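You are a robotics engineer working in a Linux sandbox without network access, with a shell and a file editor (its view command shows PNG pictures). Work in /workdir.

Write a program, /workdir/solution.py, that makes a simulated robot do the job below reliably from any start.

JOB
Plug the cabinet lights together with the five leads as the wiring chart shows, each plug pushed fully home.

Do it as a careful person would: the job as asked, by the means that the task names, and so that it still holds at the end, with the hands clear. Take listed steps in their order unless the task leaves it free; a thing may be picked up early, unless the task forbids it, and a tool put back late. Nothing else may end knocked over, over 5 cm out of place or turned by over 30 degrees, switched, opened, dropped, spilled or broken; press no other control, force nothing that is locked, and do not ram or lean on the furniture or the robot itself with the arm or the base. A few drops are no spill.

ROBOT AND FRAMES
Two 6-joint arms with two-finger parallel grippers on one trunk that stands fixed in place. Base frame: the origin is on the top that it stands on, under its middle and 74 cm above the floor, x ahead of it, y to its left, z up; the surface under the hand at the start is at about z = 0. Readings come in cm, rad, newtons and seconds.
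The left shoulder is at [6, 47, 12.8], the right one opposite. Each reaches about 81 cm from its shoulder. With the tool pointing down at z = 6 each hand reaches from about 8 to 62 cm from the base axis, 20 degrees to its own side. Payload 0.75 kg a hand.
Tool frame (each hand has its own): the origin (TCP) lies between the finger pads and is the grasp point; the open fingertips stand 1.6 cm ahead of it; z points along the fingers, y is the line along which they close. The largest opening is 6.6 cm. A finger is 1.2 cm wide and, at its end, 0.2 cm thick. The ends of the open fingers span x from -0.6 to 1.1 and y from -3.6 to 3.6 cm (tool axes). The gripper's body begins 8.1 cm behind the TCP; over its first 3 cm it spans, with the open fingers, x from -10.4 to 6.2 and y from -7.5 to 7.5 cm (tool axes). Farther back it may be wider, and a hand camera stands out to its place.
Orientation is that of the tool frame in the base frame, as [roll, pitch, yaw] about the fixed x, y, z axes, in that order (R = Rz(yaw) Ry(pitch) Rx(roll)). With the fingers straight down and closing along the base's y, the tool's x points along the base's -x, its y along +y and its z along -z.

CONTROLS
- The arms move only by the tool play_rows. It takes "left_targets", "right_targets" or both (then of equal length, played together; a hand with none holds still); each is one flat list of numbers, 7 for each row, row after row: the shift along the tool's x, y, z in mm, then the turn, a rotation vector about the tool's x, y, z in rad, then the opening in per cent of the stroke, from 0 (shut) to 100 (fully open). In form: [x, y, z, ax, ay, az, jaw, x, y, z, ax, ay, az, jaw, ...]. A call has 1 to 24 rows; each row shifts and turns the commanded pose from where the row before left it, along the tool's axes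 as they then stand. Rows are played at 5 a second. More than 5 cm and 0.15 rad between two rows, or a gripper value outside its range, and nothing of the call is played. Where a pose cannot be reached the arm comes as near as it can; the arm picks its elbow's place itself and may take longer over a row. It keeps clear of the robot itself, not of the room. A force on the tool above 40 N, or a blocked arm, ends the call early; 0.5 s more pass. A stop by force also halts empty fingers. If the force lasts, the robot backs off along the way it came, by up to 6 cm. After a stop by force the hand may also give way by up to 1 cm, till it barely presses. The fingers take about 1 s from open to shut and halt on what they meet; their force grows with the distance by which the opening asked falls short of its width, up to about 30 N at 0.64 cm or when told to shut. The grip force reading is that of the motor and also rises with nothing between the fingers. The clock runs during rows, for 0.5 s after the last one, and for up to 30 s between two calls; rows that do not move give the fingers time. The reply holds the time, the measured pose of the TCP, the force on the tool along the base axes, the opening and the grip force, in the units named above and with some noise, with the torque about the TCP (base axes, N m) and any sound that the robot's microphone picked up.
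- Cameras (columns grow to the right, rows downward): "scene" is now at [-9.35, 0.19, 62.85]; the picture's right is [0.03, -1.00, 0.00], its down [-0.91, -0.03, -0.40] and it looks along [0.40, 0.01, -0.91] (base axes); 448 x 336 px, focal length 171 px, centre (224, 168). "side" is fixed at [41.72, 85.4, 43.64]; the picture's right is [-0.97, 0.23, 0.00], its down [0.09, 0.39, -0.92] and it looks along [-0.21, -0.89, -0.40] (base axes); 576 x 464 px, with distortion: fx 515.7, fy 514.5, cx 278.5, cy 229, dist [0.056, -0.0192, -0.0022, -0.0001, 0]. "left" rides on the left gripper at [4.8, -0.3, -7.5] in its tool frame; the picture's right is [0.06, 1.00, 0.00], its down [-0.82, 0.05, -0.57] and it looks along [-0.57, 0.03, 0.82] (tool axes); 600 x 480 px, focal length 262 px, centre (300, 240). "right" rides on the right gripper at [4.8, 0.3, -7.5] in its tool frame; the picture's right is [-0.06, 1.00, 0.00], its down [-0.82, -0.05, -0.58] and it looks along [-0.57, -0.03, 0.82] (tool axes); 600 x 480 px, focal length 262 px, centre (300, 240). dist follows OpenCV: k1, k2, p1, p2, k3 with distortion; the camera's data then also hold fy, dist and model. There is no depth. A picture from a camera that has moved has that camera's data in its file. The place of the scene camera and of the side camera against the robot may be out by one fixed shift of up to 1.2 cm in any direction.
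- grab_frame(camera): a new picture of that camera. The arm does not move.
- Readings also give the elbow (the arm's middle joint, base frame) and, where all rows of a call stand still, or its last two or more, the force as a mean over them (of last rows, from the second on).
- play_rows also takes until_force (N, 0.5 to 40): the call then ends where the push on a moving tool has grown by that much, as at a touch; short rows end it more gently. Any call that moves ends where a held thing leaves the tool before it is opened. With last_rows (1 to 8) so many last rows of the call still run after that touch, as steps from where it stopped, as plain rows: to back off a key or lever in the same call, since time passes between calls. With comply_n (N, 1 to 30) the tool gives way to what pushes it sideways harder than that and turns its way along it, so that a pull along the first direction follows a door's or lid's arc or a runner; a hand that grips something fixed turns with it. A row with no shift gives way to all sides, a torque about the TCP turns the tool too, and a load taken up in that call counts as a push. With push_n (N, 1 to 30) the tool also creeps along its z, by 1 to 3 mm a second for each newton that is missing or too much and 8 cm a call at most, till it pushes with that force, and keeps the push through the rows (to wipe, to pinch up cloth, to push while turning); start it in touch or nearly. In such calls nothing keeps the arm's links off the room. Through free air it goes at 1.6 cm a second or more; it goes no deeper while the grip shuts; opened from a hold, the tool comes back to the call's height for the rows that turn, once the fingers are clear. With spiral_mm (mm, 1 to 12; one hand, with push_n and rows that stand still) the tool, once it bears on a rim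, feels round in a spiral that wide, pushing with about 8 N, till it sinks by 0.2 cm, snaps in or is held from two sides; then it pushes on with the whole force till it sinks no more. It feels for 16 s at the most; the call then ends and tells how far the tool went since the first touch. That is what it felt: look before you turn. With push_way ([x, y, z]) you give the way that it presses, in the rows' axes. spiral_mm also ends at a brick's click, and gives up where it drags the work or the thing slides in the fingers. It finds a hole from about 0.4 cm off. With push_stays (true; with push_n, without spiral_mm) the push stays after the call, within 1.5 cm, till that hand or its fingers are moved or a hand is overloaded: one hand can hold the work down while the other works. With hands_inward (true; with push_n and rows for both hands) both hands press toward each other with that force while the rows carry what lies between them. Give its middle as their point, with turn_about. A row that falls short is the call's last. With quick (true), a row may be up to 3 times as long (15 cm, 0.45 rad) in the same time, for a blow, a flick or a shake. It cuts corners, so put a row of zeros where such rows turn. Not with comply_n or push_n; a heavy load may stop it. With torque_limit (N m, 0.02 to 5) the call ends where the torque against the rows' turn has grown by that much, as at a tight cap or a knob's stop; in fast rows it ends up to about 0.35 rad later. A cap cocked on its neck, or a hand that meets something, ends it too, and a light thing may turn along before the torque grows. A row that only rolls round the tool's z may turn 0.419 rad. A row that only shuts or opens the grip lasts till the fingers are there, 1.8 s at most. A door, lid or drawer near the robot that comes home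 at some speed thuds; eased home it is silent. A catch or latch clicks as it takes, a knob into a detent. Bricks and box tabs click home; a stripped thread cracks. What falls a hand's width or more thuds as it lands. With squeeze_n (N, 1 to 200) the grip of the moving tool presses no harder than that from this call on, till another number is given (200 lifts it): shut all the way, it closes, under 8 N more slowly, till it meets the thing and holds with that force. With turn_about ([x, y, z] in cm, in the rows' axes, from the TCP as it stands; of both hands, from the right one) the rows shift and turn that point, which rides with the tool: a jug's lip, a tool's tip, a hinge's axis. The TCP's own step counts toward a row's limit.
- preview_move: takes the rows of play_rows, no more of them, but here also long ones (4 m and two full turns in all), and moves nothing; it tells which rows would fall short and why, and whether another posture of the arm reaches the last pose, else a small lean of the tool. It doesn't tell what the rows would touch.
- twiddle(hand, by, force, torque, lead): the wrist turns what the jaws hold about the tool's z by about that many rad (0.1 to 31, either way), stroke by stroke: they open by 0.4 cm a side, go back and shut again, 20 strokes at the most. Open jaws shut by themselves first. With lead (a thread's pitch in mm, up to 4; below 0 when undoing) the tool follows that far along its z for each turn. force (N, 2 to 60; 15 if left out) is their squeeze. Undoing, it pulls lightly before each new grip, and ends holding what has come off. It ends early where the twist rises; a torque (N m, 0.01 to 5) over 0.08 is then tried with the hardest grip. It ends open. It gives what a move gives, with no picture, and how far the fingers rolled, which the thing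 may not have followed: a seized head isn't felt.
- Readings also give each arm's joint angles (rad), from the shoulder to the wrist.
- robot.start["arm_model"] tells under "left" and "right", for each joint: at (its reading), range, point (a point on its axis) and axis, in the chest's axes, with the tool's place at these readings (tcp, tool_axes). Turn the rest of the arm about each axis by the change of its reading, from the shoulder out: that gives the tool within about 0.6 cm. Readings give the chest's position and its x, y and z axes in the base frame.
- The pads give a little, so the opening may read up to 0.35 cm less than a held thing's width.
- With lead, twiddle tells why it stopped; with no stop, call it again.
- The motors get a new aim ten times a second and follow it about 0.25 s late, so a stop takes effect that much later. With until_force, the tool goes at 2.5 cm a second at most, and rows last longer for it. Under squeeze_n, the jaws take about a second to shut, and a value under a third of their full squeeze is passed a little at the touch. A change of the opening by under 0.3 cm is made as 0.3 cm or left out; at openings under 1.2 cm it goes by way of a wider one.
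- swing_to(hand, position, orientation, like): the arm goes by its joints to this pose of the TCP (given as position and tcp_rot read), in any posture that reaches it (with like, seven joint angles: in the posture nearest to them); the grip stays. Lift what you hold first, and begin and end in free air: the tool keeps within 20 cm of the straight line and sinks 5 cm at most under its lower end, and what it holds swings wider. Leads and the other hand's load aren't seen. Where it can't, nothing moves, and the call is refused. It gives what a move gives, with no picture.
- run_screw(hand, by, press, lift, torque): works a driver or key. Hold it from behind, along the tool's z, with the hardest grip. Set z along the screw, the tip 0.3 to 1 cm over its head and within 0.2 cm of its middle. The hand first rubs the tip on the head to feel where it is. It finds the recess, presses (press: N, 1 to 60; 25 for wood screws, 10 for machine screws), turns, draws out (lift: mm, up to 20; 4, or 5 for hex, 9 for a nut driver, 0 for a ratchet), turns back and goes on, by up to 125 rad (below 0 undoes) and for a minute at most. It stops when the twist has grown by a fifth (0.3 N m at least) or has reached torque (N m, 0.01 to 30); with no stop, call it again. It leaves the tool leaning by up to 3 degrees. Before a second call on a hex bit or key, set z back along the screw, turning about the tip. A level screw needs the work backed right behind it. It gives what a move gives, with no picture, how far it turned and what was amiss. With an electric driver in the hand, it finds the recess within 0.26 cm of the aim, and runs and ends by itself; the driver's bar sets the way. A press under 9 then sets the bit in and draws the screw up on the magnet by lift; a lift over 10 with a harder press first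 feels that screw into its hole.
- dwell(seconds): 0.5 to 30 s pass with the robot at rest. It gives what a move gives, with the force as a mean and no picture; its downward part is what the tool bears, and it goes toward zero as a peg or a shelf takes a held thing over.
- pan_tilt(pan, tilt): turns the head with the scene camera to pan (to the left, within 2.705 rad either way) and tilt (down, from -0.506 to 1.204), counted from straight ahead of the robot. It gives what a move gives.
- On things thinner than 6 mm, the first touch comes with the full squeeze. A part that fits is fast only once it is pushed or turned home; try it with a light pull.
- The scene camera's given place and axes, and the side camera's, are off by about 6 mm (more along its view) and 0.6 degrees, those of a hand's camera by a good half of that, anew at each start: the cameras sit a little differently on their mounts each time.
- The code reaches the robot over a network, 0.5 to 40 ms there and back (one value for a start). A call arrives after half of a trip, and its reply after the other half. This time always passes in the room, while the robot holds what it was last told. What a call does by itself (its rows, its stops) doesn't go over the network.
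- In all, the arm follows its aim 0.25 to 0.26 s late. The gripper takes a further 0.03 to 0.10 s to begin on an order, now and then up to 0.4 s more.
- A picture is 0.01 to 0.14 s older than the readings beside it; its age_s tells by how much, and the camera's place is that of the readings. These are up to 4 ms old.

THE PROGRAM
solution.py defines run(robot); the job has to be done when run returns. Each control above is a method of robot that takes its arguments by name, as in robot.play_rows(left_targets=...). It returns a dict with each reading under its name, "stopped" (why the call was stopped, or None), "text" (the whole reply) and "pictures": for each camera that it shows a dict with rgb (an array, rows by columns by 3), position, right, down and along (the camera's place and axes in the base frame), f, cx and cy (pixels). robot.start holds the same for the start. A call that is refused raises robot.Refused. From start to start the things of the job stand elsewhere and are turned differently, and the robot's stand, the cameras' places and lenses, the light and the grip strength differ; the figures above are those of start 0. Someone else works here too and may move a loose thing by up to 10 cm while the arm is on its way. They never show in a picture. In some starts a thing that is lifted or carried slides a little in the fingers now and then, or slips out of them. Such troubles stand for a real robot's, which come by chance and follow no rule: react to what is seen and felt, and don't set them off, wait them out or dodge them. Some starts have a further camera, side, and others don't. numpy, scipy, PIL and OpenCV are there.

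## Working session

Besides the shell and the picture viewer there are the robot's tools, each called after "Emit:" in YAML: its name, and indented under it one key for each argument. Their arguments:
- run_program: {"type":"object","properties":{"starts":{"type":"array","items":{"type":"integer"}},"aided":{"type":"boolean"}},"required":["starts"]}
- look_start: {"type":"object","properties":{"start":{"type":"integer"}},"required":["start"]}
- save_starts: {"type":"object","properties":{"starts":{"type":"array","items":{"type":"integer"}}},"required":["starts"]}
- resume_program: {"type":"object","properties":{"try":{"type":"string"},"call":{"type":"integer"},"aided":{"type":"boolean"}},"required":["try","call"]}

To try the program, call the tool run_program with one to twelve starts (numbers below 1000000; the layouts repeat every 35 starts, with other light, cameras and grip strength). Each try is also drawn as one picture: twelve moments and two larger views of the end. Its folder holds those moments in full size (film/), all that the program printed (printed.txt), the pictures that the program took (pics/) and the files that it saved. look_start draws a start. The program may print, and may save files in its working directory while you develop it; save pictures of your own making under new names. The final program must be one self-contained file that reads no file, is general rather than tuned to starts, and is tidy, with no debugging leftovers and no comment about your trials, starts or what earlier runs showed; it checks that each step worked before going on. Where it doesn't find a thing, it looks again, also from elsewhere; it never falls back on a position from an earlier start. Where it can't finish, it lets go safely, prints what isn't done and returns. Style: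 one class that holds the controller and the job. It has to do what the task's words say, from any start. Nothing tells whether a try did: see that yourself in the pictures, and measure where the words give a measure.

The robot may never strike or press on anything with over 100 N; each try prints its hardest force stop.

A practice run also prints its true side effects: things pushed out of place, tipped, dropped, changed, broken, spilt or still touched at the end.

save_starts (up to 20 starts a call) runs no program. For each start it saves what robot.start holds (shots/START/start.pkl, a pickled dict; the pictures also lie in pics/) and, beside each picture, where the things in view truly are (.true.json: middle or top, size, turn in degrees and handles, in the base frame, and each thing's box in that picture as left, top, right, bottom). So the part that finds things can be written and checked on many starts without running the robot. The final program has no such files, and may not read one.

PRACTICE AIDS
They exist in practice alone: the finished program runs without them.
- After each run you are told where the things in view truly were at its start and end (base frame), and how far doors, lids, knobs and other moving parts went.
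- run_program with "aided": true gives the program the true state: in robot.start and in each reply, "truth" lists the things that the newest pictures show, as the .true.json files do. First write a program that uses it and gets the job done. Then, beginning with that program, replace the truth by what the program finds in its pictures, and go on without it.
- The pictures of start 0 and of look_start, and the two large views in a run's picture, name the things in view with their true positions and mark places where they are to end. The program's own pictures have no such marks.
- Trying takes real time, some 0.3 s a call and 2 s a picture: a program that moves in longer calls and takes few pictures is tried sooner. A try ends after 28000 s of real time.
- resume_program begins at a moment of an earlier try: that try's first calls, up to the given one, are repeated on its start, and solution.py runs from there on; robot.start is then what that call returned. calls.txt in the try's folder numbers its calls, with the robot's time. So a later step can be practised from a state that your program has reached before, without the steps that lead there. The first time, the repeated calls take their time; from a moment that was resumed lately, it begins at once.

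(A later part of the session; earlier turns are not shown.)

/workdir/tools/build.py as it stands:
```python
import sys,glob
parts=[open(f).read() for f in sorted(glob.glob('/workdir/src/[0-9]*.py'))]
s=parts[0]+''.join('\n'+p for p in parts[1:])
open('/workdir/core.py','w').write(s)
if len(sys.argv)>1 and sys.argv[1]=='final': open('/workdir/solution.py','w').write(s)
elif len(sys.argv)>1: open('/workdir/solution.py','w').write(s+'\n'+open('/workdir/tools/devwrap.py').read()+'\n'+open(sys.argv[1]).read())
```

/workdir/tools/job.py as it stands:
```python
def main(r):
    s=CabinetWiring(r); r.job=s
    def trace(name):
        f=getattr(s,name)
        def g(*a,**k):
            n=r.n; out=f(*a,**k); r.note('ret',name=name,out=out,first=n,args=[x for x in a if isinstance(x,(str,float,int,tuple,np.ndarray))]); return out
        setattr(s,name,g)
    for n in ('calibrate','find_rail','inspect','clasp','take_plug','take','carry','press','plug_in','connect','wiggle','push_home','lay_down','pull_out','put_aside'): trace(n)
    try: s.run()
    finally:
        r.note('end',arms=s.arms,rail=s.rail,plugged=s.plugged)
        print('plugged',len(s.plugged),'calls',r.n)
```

```bash
cd /workdir && cat src/60_hands.py
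```

```text
    # ------------------------------------------------------------------ where a hand can go

    def room(self, pose, width):
        """The least gap between the hand and the rail, the plugs in it or the robot's own parts."""
        points = [(x, side * (width / 2 + 0.2 + 0.4 * rise), FINGERTIP - rise) for rise in range(9)
                  for x in (-0.26 - 0.15 * rise, 0.74 + 0.3 * rise) for side in (-1, 0, 1)]
        points += [*product((-10.4, -7, -3.5), (-3.5, 0, 3.5), (-8.1,)), *product((0, 3, 6.2), (-7.5, -4, 0, 4, 7.5), (-8.1,))]
        points = self.apply(pose, points)
        x, y, z = self.apply(np.linalg.inv(self.rail), points).T
        gaps = [np.max([-x, np.abs(y) - 32, z - 1.85], axis=0), np.max([-x - 0.35, np.abs(y) - 32, z + 1.6], axis=0)]
        gaps += [np.max([BOOT - BODY - 1 - x, np.abs(y - SOCKETS[name]) - HALF, z - HALF], axis=0) for name in self.plugged
                 if np.linalg.norm(self.apply(pose, [0, 0, 1]) - self.seated(name)[:3, 3]) > 1.3]
        gaps += [np.maximum(np.linalg.norm(points[:, :2] - centre, axis=1) - radius, points[:, 2] - height)
                 for centre, radius, height in POSTS]
        return np.min(gaps)

    def raised(self, pose, height):
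        return self.frame([0, 0, height - pose[2, 3]]) @ pose

    def effort(self, hand, pose):
        """What it costs to bring the hand down to this pose; infinite if it can't be done."""
        if self.room(pose, OPENING) < 0.2 or self.room(self.raised(pose, CARRY_HEIGHT), STROKE) < 0.2:
            return np.inf
        low, high = self.posture(hand, pose), self.posture(hand, self.raised(pose, CARRY_HEIGHT))
        if low is None or high is None:
            return np.inf
        return 4 * max(0.85 - high[2], 0) + 30 * max(low[2] - 2.52, 0) + 8 * max(abs(high[5]) - 2.8, 0)

    def grip_pose(self, stance, lean=(0, 0, 0), lowest=0.17):
        """The tool's pose round a plug's body, the fingertips no lower than that."""
        pose = self.posed([*stance[:3], 0, *stance[4:]]) @ self.posed([0, 0, 0, *lean]) @ DOWN @ self.frame([-0.09, 0, -1.17])
        tips = self.apply(pose, list(product((-0.26, 0.74), (-OPENING / 2 - 0.2, OPENING / 2 + 0.2), (FINGERTIP,))))
        return self.frame([0, 0, max(lowest - 0.07 - tips[:, 2].min(), 0)]) @ pose

    def usual_hold(self, pitch=0.0):
        """A plug's pose in the tool's frame, if it is gripped just as meant."""
        return np.linalg.inv(self.grip_pose([0, 0, 9, 0, 0, 0], (0, pitch, 0))) @ self.frame([0, 0, 9])

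    def at_socket(self, mouth, held, roll, depth):
        """The tool's pose that has the held plug's pin that deep in the socket."""
        return mouth @ self.frame([depth - PIN, 0, 0], [roll, 0, 0]) @ np.linalg.inv(held)

    # ------------------------------------------------------------------ taking and putting down

    @staticmethod
    def other(hand):
        return "left" if hand == "right" else "right"

    def rise(self, hand, height):
        pose = self.tool(hand)
        return pose[2, 3] > height - 0.5 or self.glide(hand, self.raised(pose, height), step=1.5)

    def travel(self, hand, goal, **pace):
        """Goes to a pose in free air, round the camera's post."""
        start, stops = self.tool(hand), []
        for pose in (start, goal):
            if pose[0, 3] < 15 and np.linalg.norm(goal[:3, 3] - start[:3, 3]) > 10:
                stops.append(self.frame([17 - pose[0, 3], 0, 0]) @ pose)
        return self.glide(hand, *[stop for stop in stops if self.posture(hand, stop) is not None], goal, **pace)

    def park(self, hand):
        goal = self.tool_pose(26, 40 * HANDS[hand], 26)
        if np.linalg.norm(self.tool(hand)[:3, 3] - goal[:3, 3]) > 3:
            self.rise(hand, 12)
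            self.arms[hand].jaw = STROKE
            self.travel(hand, goal, step=4.0)

    def close_views(self, hand, grip):
        """Views of the place of a grip: from both sides, and last from above."""
        above, poses, views = self.raised(grip, CARRY_HEIGHT), [], []
        for side in (-1, 1):
            choices = [self.frame([0, 0, rise]) @ above @ self.frame([-2, side * out, 0]) for out, rise in ((6, -1), (6, 1), (4, 1))]
            poses += [pose for pose in choices if self.room(pose, STROKE) > 0.8 and self.posture(hand, pose) is not None][:1]
        self.arms[hand].jaw = STROKE
        if not self.travel(hand, self.frame([0, 0, 1]) @ above):
            return []
        for pose in [*poses, above]:
            if not self.glide(hand, pose):
                return []
            views.append(self.look(hand))
        return views

    def clasp(self, hand, grip, widths):
        """Goes down to the grip and shuts the fingers. Lets go again unless they hold something of such a width."""
        self.arms[hand].jaw = OPENING
        if self.glide(hand, self.frame([0, 0, 2.8]) @ grip, step=1.2):
            for height in (1.8, 1.0, 0.4, 0, 0, 0):
                free = self.edge_on(hand, self.frame([0, 0, height]) @ grip)
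                off = np.abs(self.apply(np.linalg.inv(grip) @ self.tool(hand), [0, 0, 1]) - [0, 0, 1]).max()
                if not free or self.state[hand + "_contact_force"][2] > 12 or off < 0.12:
                    break
            if free and off < 0.5 and widths[0] < self.set_jaw(hand, 0) < widths[1]:
                return True
        self.let_go(hand)
        return False

    def let_go(self, hand):
        """Opens the fingers and draws them up."""
        self.set_jaw(hand, OPENING)
        if self.tool(hand)[2, 3] < CARRY_HEIGHT - 1:
            self.glide(hand, self.tool(hand) @ self.frame([0, 0, -2.5]), step=0.8)
        self.rise(hand, CARRY_HEIGHT + 1)

    def take_plug(self, move):
        """Grips a loose plug, along its slope where the hand can follow that. Gives its pose in the tool's frame, or None."""
        hand, plug, lean = move.hand, move.plug, move.lean
        views = self.close_views(hand, self.grip_pose([*plug.at, HALF, 0, 0, plug.yaw], lean))
        stance = self.inspect(views, plug, move.lead.colour) if views else None
        if stance is None:
            return None
        grips = [self.grip_pose(stance * [1, 1, 1, 1, share, 1], lean, move.lowest) for share in (1, 0.5, 0)]
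        grips = [grip for grip in grips if self.room(grip, OPENING) > 0.05 and self.posture(hand, grip) is not None]
        if not grips or not self.clasp(hand, grips[0], PLUG_WIDTHS):
            return None
        stance[2] += HALF * (np.cos(lean[0]) + abs(np.sin(lean[0])) - 1)
        held = self.stance(DOWN @ np.linalg.inv(self.tool(hand)) @ self.posed(stance))
        return DOWN @ self.posed([held[0], 0, held[2], 0, held[4], np.pi * (np.cos(lean[2]) < 0)])

    def take(self, move):
        """Takes hold of a lead as planned. Gives the plug's pose in the tool's frame, which means nothing for a cord; or None."""
        hand, name, held = move.hand, move.plug.socket, self.usual_hold()
        self.park(self.other(hand))
        if not name and not move.along:
            return self.take_plug(move)
        roll = self.plugging[hand, name][1] if name else 0
        grip = self.at_socket(self.socket(name), held, roll, 0.9) if name else move.grip
        if not self.travel(hand, self.raised(grip, CARRY_HEIGHT + 1)) or not self.clasp(hand, grip, PLUG_WIDTHS if name else CORD_WIDTHS):
            return None
        if name and not self.pull_out(hand, name, held, roll):
            self.let_go(hand)
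            return None
        return held

    def within_reach(self, hand, places):
        """The nearest places over which the hand can be held high, clear of the camera's post."""
        shoulder = self.arms[hand].points[0][:2]
        out = np.maximum(places, [17, -np.inf]) - shoulder
        far = np.linalg.norm(out, axis=-1, keepdims=True)
        return shoulder + out * np.clip(far, 24, 51) / far

    def hoist(self, move, goal):
        """Lifts a loose lead clear of the others and lays it out from its landing place to the goal."""
        hand, start, height = move.hand, self.tool(move.hand), CORDS[move.lead.colour] - move.along + 10
        place, yaw = self.within_reach(hand, start[:2, 3]), self.heading(goal @ DOWN)
        wrist = np.clip(self.wrap(self.heading(start @ DOWN) - self.bearing(hand, start[:2, 3])), -2.4, 2.4)
        lifted = self.tool_pose(*place, height, 0, 0, self.bearing(hand, place) + wrist)
        over = self.tool_pose(*self.within_reach(hand, move.landing + HANG * self.way(yaw - move.turn)), height, 0, 0, yaw)
        return (self.glide(hand, self.frame([0, 0, 2.5]) @ start, lifted, step=1.2, rows=3)
                and self.glide(hand, over, step=1.5, rows=6) and self.play(hand, [], hold=10)
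                and self.glide(hand, self.raised(over, height - 6), self.raised(goal, CARRY_HEIGHT), step=1.2, rows=6))

    def drag(self, move, goal):
        """Lifts the loose end of a lead that is plugged in, giving its cord slack, and brings it over the goal."""
        hand, start = move.hand, self.tool(move.hand)
        back = np.r_[move.partner.at + 3 * BOOT * self.way(move.partner.yaw) - start[:2, 3], 0]
        lifted = self.raised(self.frame(back * 3 / max(np.linalg.norm(back), 3)) @ start, CARRY_HEIGHT)
        if self.posture(hand, lifted) is None or self.room(lifted, OPENING) < 0.2:
            lifted = self.raised(start, CARRY_HEIGHT)
        return (self.glide(hand, self.frame([0, 0, 2.5]) @ start, lifted, step=1.0, rows=3)
                and self.travel(hand, self.raised(goal, CARRY_HEIGHT), step=1.5, rows=2))

    def carry(self, move, goal):
        """Brings what is held over the goal. Puts it back if the cord is caught."""
        hand, start, width = move.hand, self.tool(move.hand), self.state[move.hand + "_width"]
        if (self.drag if move.landing is None else self.hoist)(move, goal) and self.state[hand + "_width"] > 0.6 * width:
            return True
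        if self.state[hand + "_width"] > 0.12:
            self.travel(hand, self.raised(start, CARRY_HEIGHT), step=1.5)
            self.glide(hand, self.frame([0, 0, 0.4]) @ start, step=1.0)
        self.let_go(hand)
        return False

    def lay_down(self, move):
        """Carries what is held to its place on the table, and lets go of it. Tells whether it got there."""
        if not self.carry(move, move.goal):
            return False
        self.glide(move.hand, move.goal, step=1.0)
        self.let_go(move.hand)
        return True

    # ------------------------------------------------------------------ plugging in

    def pin(self, hand, mouth, held):
        """Where the held pin's tip is, seen from a socket's mouth."""
        return self.apply(np.linalg.inv(mouth) @ self.tool(hand) @ held, [PIN, 0, 0])

    def press(self, hand, mouth, held, roll):
        """Steers the pin up to the socket and pushes for as long as it gives way. Tells whether it snapped home."""
        snaps, depths = self.snaps, []
        for depth, gain in RUN_UP:
            aside = (1 - gain) * self.pin(hand, mouth, held) * [0, 1, 1]
            self.edge_on(hand, self.at_socket(mouth @ self.frame(aside), held, roll, depth))
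        for force in np.arange(0, FULL_PUSH - 1, PUSH_STEP):
            x, y, z = self.pin(hand, mouth, held)
            depths.append(x)
            self.robot.note("press", force=force, depth=x, off=np.array([y, z]))
            if self.snaps > snaps or force >= 10 and x < 0.5 and x - depths[-4] < 0.05:
                break
            # A shoulder that trails by much soon counts as blocked, so the rest of the push then comes at once.
            strained = abs(self.arms[hand].command[0] - self.joints(hand)[0]) > 0.112
            goal = self.frame(mouth[:3, :3] @ [0.05, -0.3 * y, -0.3 * z]) @ self.tool(hand)
            if not self.edge_on(hand, goal, (FULL_PUSH - force if strained else PUSH_STEP) * mouth[:3, 0]) or strained:
                break
        self.relax(hand)
        return self.snaps > snaps

    def shove(self, hand, mouth, held, roll, force):
        """Pushes a plug that is in its socket with this force at once, or pulls it, and eases off again."""
        self.edge_on(hand, self.at_socket(mouth, held, roll, self.pin(hand, mouth, held)[0]), force * mouth[:3, 0])
        self.relax(hand)

    def regrip(self, hand, mouth, roll):
        """Takes a fresh grip on a plug that stands in its socket. Tells whether it is still there."""
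        self.set_jaw(hand, OPENING)
        for _ in range(3):
            self.edge_on(hand, self.at_socket(mouth, self.usual_hold(), roll, 0.65))
        return self.set_jaw(hand, 0) > PLUG_WIDTHS[0]

    def wiggle(self, hand, mouth, held, roll):
        """Shoves a plug that sticks in its socket, turned a little this way and that. Tells whether it snapped home."""
        snaps = self.snaps
        for turn in WIGGLES:
            self.shove(hand, mouth @ self.frame(turn=[0, 0, turn]), held, roll, FULL_PUSH)
            if self.snaps > snaps:
                return True
        return False

    def pull_out(self, hand, name, held, roll):
        """Draws the held plug out of its socket, pulling harder each time. Tells whether it came."""
        mouth = self.socket(name)
        for share in (0.3, 0.6, 1, 1):
            self.shove(hand, mouth, held, roll, -share * FULL_PUSH)
            if self.pin(hand, mouth, held)[0] < -0.6:
                break
        else:
            return False
        if self.state[hand + "_width"] < PLUG_WIDTHS[0]:
            return False
        self.plugged.discard(name)
        self.unsure.discard(name)
        return True

    def push_home(self, hand, name, roll):
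        """Takes a fresh grip on a plug that sticks in its socket, and shoves it. Tells whether it is left in there."""
        mouth, held = self.socket(name), self.usual_hold()
        for _ in range(3):
            if not self.regrip(hand, mouth, roll):
                return False
            if self.wiggle(hand, mouth, held, roll):
                return True
        self.unsure.add(name)
        self.failures[hand, name] += 1
        return True

    def plug_in(self, hand, name, held, roll):
        """Brings the held plug home in the socket, trying round about where it misses. Tells whether it is in."""
        mouth = self.socket(name)
        for attempt in range(5):
            aim = mouth @ self.frame([0, *RETRIES[self.misses[name] % len(RETRIES)]]) if attempt else mouth
            self.misses[name] += attempt > 0
            if not self.glide(hand, *[self.at_socket(aim, held, roll, depth) for depth in (-2.6, -1.5)], step=0.8):
                return False
            view = self.look(hand)
            hole = self.see_hole(view, mouth, 0.4, np.ones(view.rgb.shape[:2]))
            self.robot.note("aim", hole=None if hole is None else self.apply(np.linalg.inv(mouth), hole), held=held, mouth=mouth)
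            if hole is not None:
                aim = self.frame(0.6 * (hole - mouth[:3, 3])) @ aim
            if self.press(hand, aim, held, roll):
                return True
            self.look(hand)  # dev
            depth = self.pin(hand, aim, held)[0]
            if depth < 0.65:
                self.glide(hand, self.frame(-1.2 * mouth[:3, 0]) @ self.tool(hand), step=0.5)
                if self.pin(hand, aim, held)[0] < depth - 0.55:
                    continue
                self.relax(hand)
            return self.push_home(hand, name, roll)
        return False
```

```bash
cd /workdir && cat src/70_plan.py src/80_job.py; cat tools/devwrap.py
```

```text
    # ------------------------------------------------------------------ ways to take hold of a lead

    def setback(self, at):
        return sum(7 * (np.linalg.norm(place - at, axis=-1) < 1.5) for place in self.setbacks)

    def beside(self, points, at, yaw, length, width):
        """Those of the points that lie in a box round a place, as seen from above."""
        offsets = points[:, :2] - at
        return points[(np.abs(offsets @ self.way(yaw)) < length) & (np.abs(offsets @ self.way(yaw + np.pi / 2)) < width)]

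    def crowding(self, lead, own, at, height, yaw, half):
        """What other things add to the cost of a grip on a part of that half width, and whether any lies beside it."""
        cords = np.concatenate([own, *(other.course for other in self.leads if other is not lead)])
        plugs = [end.at + step * self.way(end.yaw) for other in self.leads for end in other.ends
                 for step in np.linspace(BOOT, PIN, 8) if end.score and np.any(end.at != at)]
        spots = np.array(list(product(np.linspace(-0.6, 0.4, 6), np.outer([-1, 1], np.linspace(half + 0.4, 1.4, 4)).ravel())))
        places = at + spots[:, :1] * self.way(yaw) + spots[:, 1:] * self.way(yaw + np.pi / 2)
        near = self.beside(cords, at, yaw, 1.1, 1.6)
        hemmed = len(near) > 0 or np.sort(self.sample(self.floor, places))[-3:].mean() > 0.6
        covered = np.any(near[:, 2] > height + 0.35)
        touching = len(self.beside(np.reshape(plugs, (-1, 2)), at, yaw, 1.2, 1.9)) > 0
        return 3 * hemmed + 10 * covered + 12 * touching + self.setback(at), hemmed

    def best_lean(self, hand, plug, turn, leans):
        best = (np.inf, None)
        for cost, (roll, pitch, yaw) in leans:
            if cost < best[0]:
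                lean = (roll, pitch, yaw + turn)
                cost += self.effort(hand, self.grip_pose([*plug.at, plug.height, 0, 0, plug.yaw], lean))
                best = min(best, (cost, lean), key=lambda choice: choice[0])
        return best

    def holds(self, lead, plug, partner, course):
        """The ways to take a lead at or near a plug whose cord takes this course; exact ones will do for plugging it in."""
        basic = dict(lead=lead, plug=plug, partner=partner, at=plug.at, along=0, turn=0, lean=(0, 0, 0), exact=False)
        if plug.socket:
            for hand in HANDS:
                cost = UNPLUG_COST * (plug.socket not in self.unsure) + self.plugging[hand, plug.socket][0] + self.setback(plug.at)
                yield Item(**{**basic, "exact": True}, hand=hand, cost=cost)
            return
        if plug.score:
            cost, hemmed = self.crowding(lead, course[8:], plug.at, plug.height, plug.yaw, HALF)
            cost += 2 * max(plug.height - HALF, 0) + 10 * max(0.75 - plug.score, 0)
            for hand, (turn, leans) in product(HANDS, ((0, LEANS), (0, STEEP_LEANS), (np.pi, LEANS + STEEP_LEANS))):
                more, lean = self.best_lean(hand, plug, turn, leans)
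                yield Item(**{**basic, "turn": turn, "lean": lean, "exact": leans is LEANS}, hand=hand, cost=cost + more,
                           lowest=0.5 if hemmed else 0.17)
        for k in range(3, len(course) - 12, 3):
            step, (*at, height) = course[k - 2] - course[k + 2], course[k]
            yaw, along = np.arctan2(step[1], step[0]), STEP * k - BOOT
            cost, hemmed = self.crowding(lead, np.delete(course, np.s_[max(k - 6, 0):k + 7], 0), np.array(at), height, yaw, 0.15)
            cost += 3 + 0.25 * along + 8 * hemmed + 3 * abs(step[2]) + 10 * (self.probe(lead.space, course[k - 2:k + 3]).min() < 0.5)
            for hand, turn in product(HANDS, (0, np.pi)):
                grip = self.tool_pose(*at, FINGERTIP + max(height - 0.6, -0.03), 0, 0, yaw + turn)
                yield Item(**{**basic, "at": np.array(at), "along": along, "turn": turn}, hand=hand, grip=grip,
                           cost=cost + self.effort(hand, grip))

    # ------------------------------------------------------------------ choosing the next move

    def best_roll(self, hand, name, pitch=0.0):
        """The cost of plugging into this socket with this hand, and the roll about the pin that it takes."""
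        mouth = self.socket(name)
        across = abs(mouth[1, 3] - self.arms[hand].points[0][1])
        basic = 0.05 * across + 0.8 * max(across - 48, 0) + 3 * self.failures[hand, name]
        return min((basic + 20 * abs(roll) + self.effort(hand, self.at_socket(mouth, self.usual_hold(pitch), roll, 0.5)), roll)
                   for roll in (0, -0.2 * HANDS[hand]))

    def awkward(self, hand, at, yaw):
        """A rough cost of having the hand down at about such places and headings."""
        out = at - self.arms[hand].points[0][:2]
        reach, turn = np.linalg.norm(out, axis=-1), np.abs(self.wrap(yaw - np.arctan2(out[..., 1], out[..., 0])))
        to_rail = (self.rail[:2, 3] - at) @ self.rail[:2, 0]
        to_post = np.linalg.norm(at + 2 * self.way(yaw) - POSTS[3][0], axis=-1)
        return 1.5 * sum(np.maximum(over, 0) for over in (reach - 52, 24 - reach, 8 - to_rail, 17 - to_post, 8 * (turn - 2.4)))

    def clutter(self, lead):
        """What it costs a plug of this lead to come to rest at each cell, among the other leads."""
        others = np.uint8(self.floor > 0.6)
        for other in sorted(self.leads, key=lambda other: other is not lead):
            line = np.r_[[other.ends[0].at], other.course[:, :2], [other.ends[1].at]]
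            cv2.polylines(others, [np.int32((line - GRID[0, 0]) / CELL)[:, ::-1].copy()], False, *((0, 17) if other is lead else (1, 4)))
        plugs = [end.at for other in self.leads if other is not lead for end in other.ends if not end.socket]
        return 35 * cv2.GaussianBlur(np.float32(others), (0, 0), 20) + sum(7 * np.exp(-np.sum((GRID - at) ** 2, axis=2) / 24) for at in plugs)

    def in_loops(self, places):
        """How far these places lie where each lead of the chart will hang, from 0 to 1."""
        x, y = np.moveaxis((places - self.rail[:2, 3]) @ self.rail[:2, :2], -1, 0)
        within = [np.minimum(SOCKETS[first] - y, y - SOCKETS[second]) for _, first, second in CHART]
        return np.stack([np.clip(1 + side / 4, 0, 1) * np.clip((19 + x) / 4, 0, 1) for side in within], -1)

    def laying(self, hand, lead, along, at, yaw):
        """For a hoisted lead that is brought down to these places and headings, the cost of each landing place."""
        ahead, length = self.way(yaw)[..., None, :], CORDS[lead.colour] - along - 3
        away, over = LANDINGS - at[..., None, :] + 7 * ahead, LANDINGS + HANG * ahead
        far = np.maximum(np.linalg.norm(away, axis=-1), 1)
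        # A long cord takes up slack in a bow, but a short one is stiff enough to push its plug on.
        slack = 0.4 * np.abs(far - min(length, 27)) + np.maximum(min(length, 19) - far, 0)
        return (slack + 2 * (1 + np.sum(away * ahead, axis=-1) / far) + self.sample(lead.clutter, LANDINGS)
                + np.linalg.norm(self.within_reach(hand, over) - over, axis=-1)
                + np.maximum(9 - (self.rail[:2, 3] - LANDINGS) @ self.rail[:2, 0], 0))

    def targets(self, lead, plug, partner):
        """Where a plug may go: for each socket and hand, what is left to do from there and where the other end should land."""
        taken = self.plugged - {plug.socket}
        for job, (colour, *names) in enumerate(CHART):
            for (name, other), hand in product((names, names[::-1]), HANDS):
                if colour != lead.colour or (other != partner.socket if partner.socket else taken & set(names)):
                    continue
                cost, landing = self.plugging[hand, name][0] + UNPLUG_COST * (name in taken), None
                if not partner.socket:
                    away = (LANDINGS - self.apply(self.seated(name), [-0.55 * CORDS[colour], 0, 0])[:2]) * [2, 1]
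                    second = np.min([self.awkward(next_hand, LANDINGS, np.arctan2(away[:, 1], away[:, 0]))
                                     + self.plugging[next_hand, other][0] for next_hand in HANDS], axis=0)
                    costs = self.laying(hand, lead, 0, self.seated(name)[:2, 3], self.heading(self.rail))
                    costs += np.minimum(second, SHIFT_COST + 8) + self.setback(LANDINGS)
                    cost, landing = cost + costs.min(), LANDINGS[costs.argmin()]
                if np.isfinite(cost):
                    yield Item(job=job, socket=name, hand=hand, cost=cost, landing=landing, free=name not in taken)

    def insertions(self, hold, targets):
        """The moves that take a plug by this hold straight to a socket."""
        for target in targets:
            idle = hold.partner.socket and hold.plug.socket == target.socket and target.socket not in self.unsure
            if hold.exact and target.hand == hold.hand and target.free and not idle:
                plain = self.plugging[hold.hand, target.socket]
                cost, roll = self.best_roll(hold.hand, target.socket, hold.lean[1]) if hold.lean[1] else plain
                cost += hold.cost + target.cost - plain[0]
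                if hold.partner.socket:
                    cost += 3 * max(8 - hold.lead.margin, 0) + UNPLUG_COST * (hold.partner.socket in self.unsure)
                yield Item(**{**vars(hold), **vars(target), "cost": cost}, roll=roll)

    def shifts(self, hold, targets):
        """For each lead of the chart that this one may become, the best move that lays it down elsewhere by this hold."""
        lead, partner, hand = hold.lead, hold.partner, hold.hand
        at, yaws = RESTS[:, :2], RESTS[:, 2]
        plugs = at + min(hold.along, 9) * self.way(yaws)
        costs = self.awkward(hand, at, yaws + hold.turn) + self.sample(lead.clutter, plugs) + self.setback(plugs)
        costs += 10 * (np.linalg.norm(plugs - hold.plug.at, axis=1) < 4) + 0.03 * np.linalg.norm(at - hold.at, axis=1)
        if partner.socket:
            away = at - partner.at + 7 * self.way(partner.yaw)
            far, length = np.maximum(np.linalg.norm(away, axis=1), 1), CORDS[lead.colour] - hold.along - 5
            costs += 4 * (1 - np.sum(away * self.way(yaws), axis=1) / far) + 0.25 * np.abs(far - 0.75 * length) + 100 * (far > length)
        else:
            layings = self.laying(hand, lead, hold.along, at, yaws)
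            costs += 0.5 * layings.min(1)
        for job in {target.job for target in targets}:
            totals = costs + np.min([self.awkward(target.hand, plugs, yaws) + target.cost for target in targets if target.job == job], axis=0)
            for k in np.argsort(totals)[:40]:
                goal = self.tool_pose(*at[k], 2.2, 0, 0, yaws[k] + hold.turn)
                if np.isfinite(self.effort(hand, goal)):
                    cost = SHIFT_COST + hold.cost + totals[k] + 3 * self.shifted[lead.colour]
                    yield Item(**{**vars(hold), "cost": cost}, job=job, socket=None, goal=goal,
                               landing=None if partner.socket else LANDINGS[layings[k].argmin()])
                    break

    def moves(self, lead):
        lead.clutter, found = self.clutter(lead), []
        for (plug, partner), course in ((lead.ends, lead.course), (lead.ends[::-1], lead.course[::-1])):
            holds = sorted(self.holds(lead, plug, partner, course), key=lambda hold: hold.cost)
            targets = list(self.targets(lead, plug, partner))
            for rank, hold in enumerate(hold for hold in holds if np.isfinite(hold.cost)):
                found += [*self.insertions(hold, targets), *(self.shifts(hold, targets) if rank < 3 else [])]
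        for move in found:
            move.cost += 0.2 * max(lead.doubt, 0)
            move.covers = COVER_COST * (self.in_loops(move.at) + 0.25 * self.in_loops(lead.course[:, :2]).max(0))
        return [move for move in found if np.isfinite(move.cost)]

    def best_order(self, moves, left, done, known):
        """The cheapest way to do the leads that are left after the chart's lines that are done: its cost and first move."""
        if (left, done) not in known:
            choices = [(move.cost + move.covers[list(done)].sum() + 0.9 * self.best_order(moves, left - {k}, done | {move.job}, known)[0], move)
                       for k in left for move in moves[k] if move.job not in done]
            known[left, done] = min(choices, key=lambda choice: choice[0], default=(HOPELESS * len(left), None))
        return known[left, done]

    def next_move(self):
        """The best move for a lead that is begun, else the first one of the best order; None if there is none."""
        self.plugging = {(hand, name): self.best_roll(hand, name) for hand in HANDS for name in SOCKETS}
        leads = [lead for lead in self.leads if not self.finished(lead.ends) or self.unsure & {end.socket for end in lead.ends}]
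        begun = min((move for lead in leads if lead.ends[0].socket for move in self.moves(lead)), key=lambda move: move.cost, default=None)
        if begun and begun.cost < HOPELESS:
            return begun
        moves = [self.moves(lead) for lead in leads if not lead.ends[0].socket]
        return self.best_order(moves, frozenset(range(len(moves))), frozenset(), {})[1] or begun
    # ------------------------------------------------------------------ the job

    def scan(self, hand, stances):
        """Views from these stances, which are given for the left hand, with angles in degrees."""
        self.park(self.other(hand))
        self.rise(hand, 12)
        self.anchor(hand)
        self.arms[hand].jaw, side, views = STROKE, HANDS[hand], []
        for x, y, z, roll, pitch, yaw in stances:
            if self.travel(hand, self.tool_pose(x, side * y, z, *np.radians([side * roll, pitch, side * yaw])), step=4.0):
                views.append(self.look(hand))
        return views

    def survey(self, first, aside):
        """Views of the whole table, starting with that hand, from stances that are moved aside by so much."""
        stances = np.add(SURVEY, [0, aside, 0, 0, 0, 0])
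        return [view for hand in sorted(HANDS, key=lambda hand: hand != first) for view in self.scan(hand, stances)]

    def get_bearings(self):
        """Learns the arms' errors and finds the rail. Gives views of the table, or None."""
        for hand in HANDS:
            self.anchor(hand)
        table, close = [], []
        for attempt in range(2):
            for hand in HANDS:
                table += self.scan(hand, np.add(SURVEY, [0, 3 * attempt, 2 * attempt, 0, 0, 0]))
                close += self.scan(hand, np.add(CLOSE_SCAN, [0, 4 * attempt, attempt, 0, 0, 0]))
            if self.calibrate(table + close) < 0.4 and self.find_rail(table + close):
                return table
        return None

    def take_stock(self, views):
        """Finds which plugs are still in their sockets, and how the unfinished leads lie."""
        self.known = [lead.ends for lead in self.leads if lead.margin > SURE]
        self.leads = []
        spaces = self.carve(views)
        plugs = {colour: self.plug_candidates(space) for space, colour in zip(spaces, COLOURS)}
        for colour, *names in CHART:
            for name in names:
                home = self.seated_end(name)
                if self.is_empty(views, name, colour):
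                    self.plugged.discard(name)
                    self.unsure.discard(name)
                elif name not in self.plugged and any(plug.height > 2.3 and np.linalg.norm(plug.at - home.at) < 1.5
                                                      and np.cos(plug.yaw - home.yaw) > 0.9 for plug in plugs[colour]):
                    self.plugged.add(name)
                    self.unsure.add(name)
        self.leads = [lead for space, colour in zip(spaces, COLOURS) for lead in self.find_leads(space, colour, plugs[colour])]
        self.floor = np.float32(spaces[:, :3].max((0, 1))) / 255

    def remember(self, move):
        """Notes where a move has left the ends of its lead, so that they are known again as one lead's."""
        ends = [move.plug, move.partner]
        if move.socket:
            ends[0] = self.seated_end(move.socket)
        else:
            ends[0] = Item(at=move.goal[:2, 3], spread=3 + move.along)
        if move.landing is not None:
            ends[1] = Item(at=move.landing, spread=8)
        move.lead.ends, move.lead.margin = ends, np.inf

    def put_aside(self, move):
        """Lays a plug that didn't go in down in the open."""
        hand = move.hand
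        if self.state[hand + "_width"] > CORD_WIDTHS[0]:
            hold = Item(**{key: getattr(move, key) for key in ("lead", "plug", "partner", "hand", "at", "along", "turn", "cost")})
            shifts = self.shifts(hold, list(self.targets(move.lead, move.plug, move.partner)))
            shift = min(shifts, key=lambda shift: shift.cost, default=None)
            if shift is not None:
                self.lay_down(shift)
                return
        self.let_go(hand)

    def connect(self, move, held):
        """Takes the held plug to its socket. Tells whether it is in."""
        hand, mouth = move.hand, self.socket(move.socket)
        self.look(hand)  # dev
        self.robot.note("held", held=held)
        if np.isfinite(self.effort(hand, self.at_socket(mouth, held, move.roll, 0.5))):
            if not self.carry(move, self.at_socket(mouth, held, move.roll, -2.6)):
                return False
            if self.plug_in(hand, move.socket, held, move.roll):
                self.robot.note("firm", stage=0, name=move.socket)
                self.shove(hand, mouth, held, move.roll, FULL_PUSH)
                self.robot.note("firm", stage=1, name=move.socket)
                if self.regrip(hand, mouth, move.roll):
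                    self.shove(hand, mouth, self.usual_hold(), move.roll, FULL_PUSH)
                self.robot.note("firm", stage=2, name=move.socket)
                self.let_go(hand)
                self.plugged.add(move.socket)
                return True
            self.failures[hand, move.socket] += 1
            self.glide(hand, self.frame(-1.5 * mouth[:3, 0]) @ self.tool(hand), step=0.8)
        self.put_aside(move)
        return False

    def make(self, move):
        """Makes a move. Tells whether it went as planned."""
        held = self.take(move)
        if held is None:
            return False
        self.shifted[move.lead.colour] += not move.socket
        if not (self.connect(move, held) if move.socket else self.lay_down(move)):
            return False
        self.remember(move)
        if move.socket and not move.plug.socket:
            self.shifted.clear()
        return True

    def work(self):
        views = self.get_bearings()
        if views is None:
            print("The rail's sockets could not be found.")
            return
        idle, hand = 0, "left"
        for count in range(MOVES):
            self.take_stock(views)
            move = self.next_move()
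            self.robot.plan(self, move)  # dev
            idle = 0 if move else idle + 1
            if not self.missing() and not self.unsure or idle > 3 or count == MOVES - 1:
                break
            if move:
                hand = move.hand
                if not self.make(move):
                    self.setbacks.append(move.at)
            move = None
            views = self.survey(hand, (2, -2, 0)[count % 3])

    def missing(self):
        """The lines of the chart for which no lead was seen to join the two sockets."""
        joined = [{end.socket for end in lead.ends} for lead in self.leads]
        return [(colour, *names) for colour, *names in CHART if set(names) not in joined]

    def run(self):
        self.work()
        for hand in HANDS:
            self.park(hand)
        for colour, first, second in self.missing():
            print(f"Not done: the {colour} lead from {first} to {second}.")
        for name in self.unsure:
            print(f"The plug in {name} wasn't heard to snap home.")
import pickle, traceback, time
np.set_printoptions(precision=2, suppress=True, linewidth=200)
class Stream:
    def __init__(s): s.f=open('log.pkl','wb'); s.f.write(b'\x80\x03]')
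    def append(s,x): s.f.write(pickle.dumps(x,3)[2:-1]+b'a')
class Logged:
    """dev only: records every call and reply"""
    def __init__(s, robot):
        s._r=robot; s.start=robot.start; s.Refused=robot.Refused; s.log=Stream(); s.n=0; s.keep('start',{},robot.start)
    def keep(s,name,kw,rep):
        r=dict(rep); r['pictures']={c:dict(p,rgb=cv2.imencode('.png',p['rgb'])[1]) for c,p in rep.get('pictures',{}).items()}
        s.log.append((name,kw,r))
    def note(s,tag,**kw): s.log.append(('note',dict(kw,tag=tag,call=s.n),{}))
    def plan(s,j,move):
        lean=lambda l: Item(**{k:v for k,v in vars(l).items() if k not in('clutter','space')})
        sp=np.array([next((np.float32(l.space.max(0))/255 for l in j.leads if l.colour==c),0*j.floor) for c in COLOURS])
        s.note('plan',tints=cv2.imencode('.png',np.uint8(255*np.clip((np.moveaxis(sp,0,-1)-.4)/.6,0,1)))[1],leads=[lean(l) for l in j.leads],move=move and Item(**{**vars(move),'lead':lean(move.lead)}),plugged=set(j.plugged),arms=pickle.dumps(j.arms),rail=j.rail,setbacks=list(j.setbacks),more=dict(misses=j.misses.copy(),failures=j.failures.copy(),shifted=j.shifted.copy(),unsure=set(j.unsure)))
    def __getattr__(s,name):
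        f=getattr(s._r,name)
        def call(**kw):
            s.n+=1; rep=f(**kw); s.keep(name,kw,rep); return rep
        return call
    def save(s): s.log.f.write(b'.'); s.log.f.close()
def run(robot):
    r=Logged(robot)
    try: main(r)
    except Exception: print(traceback.format_exc()[-1500:])
    r.save(); import resource; print('cpu %.0f rss %.0f'%(time.process_time(),resource.getrusage(resource.RUSAGE_SELF).ru_maxrss/1e3))
```

```bash
cd /workdir && python3 tools/build.py tools/job.py && cp -r src tmp/src_022 && ./py -c "import solution" ; df -h /workdir | tail -1; du -sh runs; free -m
```

```text
/dev/vda        252G   11G   71G  14% /
9.1G	runs
               total        used        free      shared  buff/cache   available
Mem:            3984         397        2863          13         964        3587
Swap:              0           0           0
```

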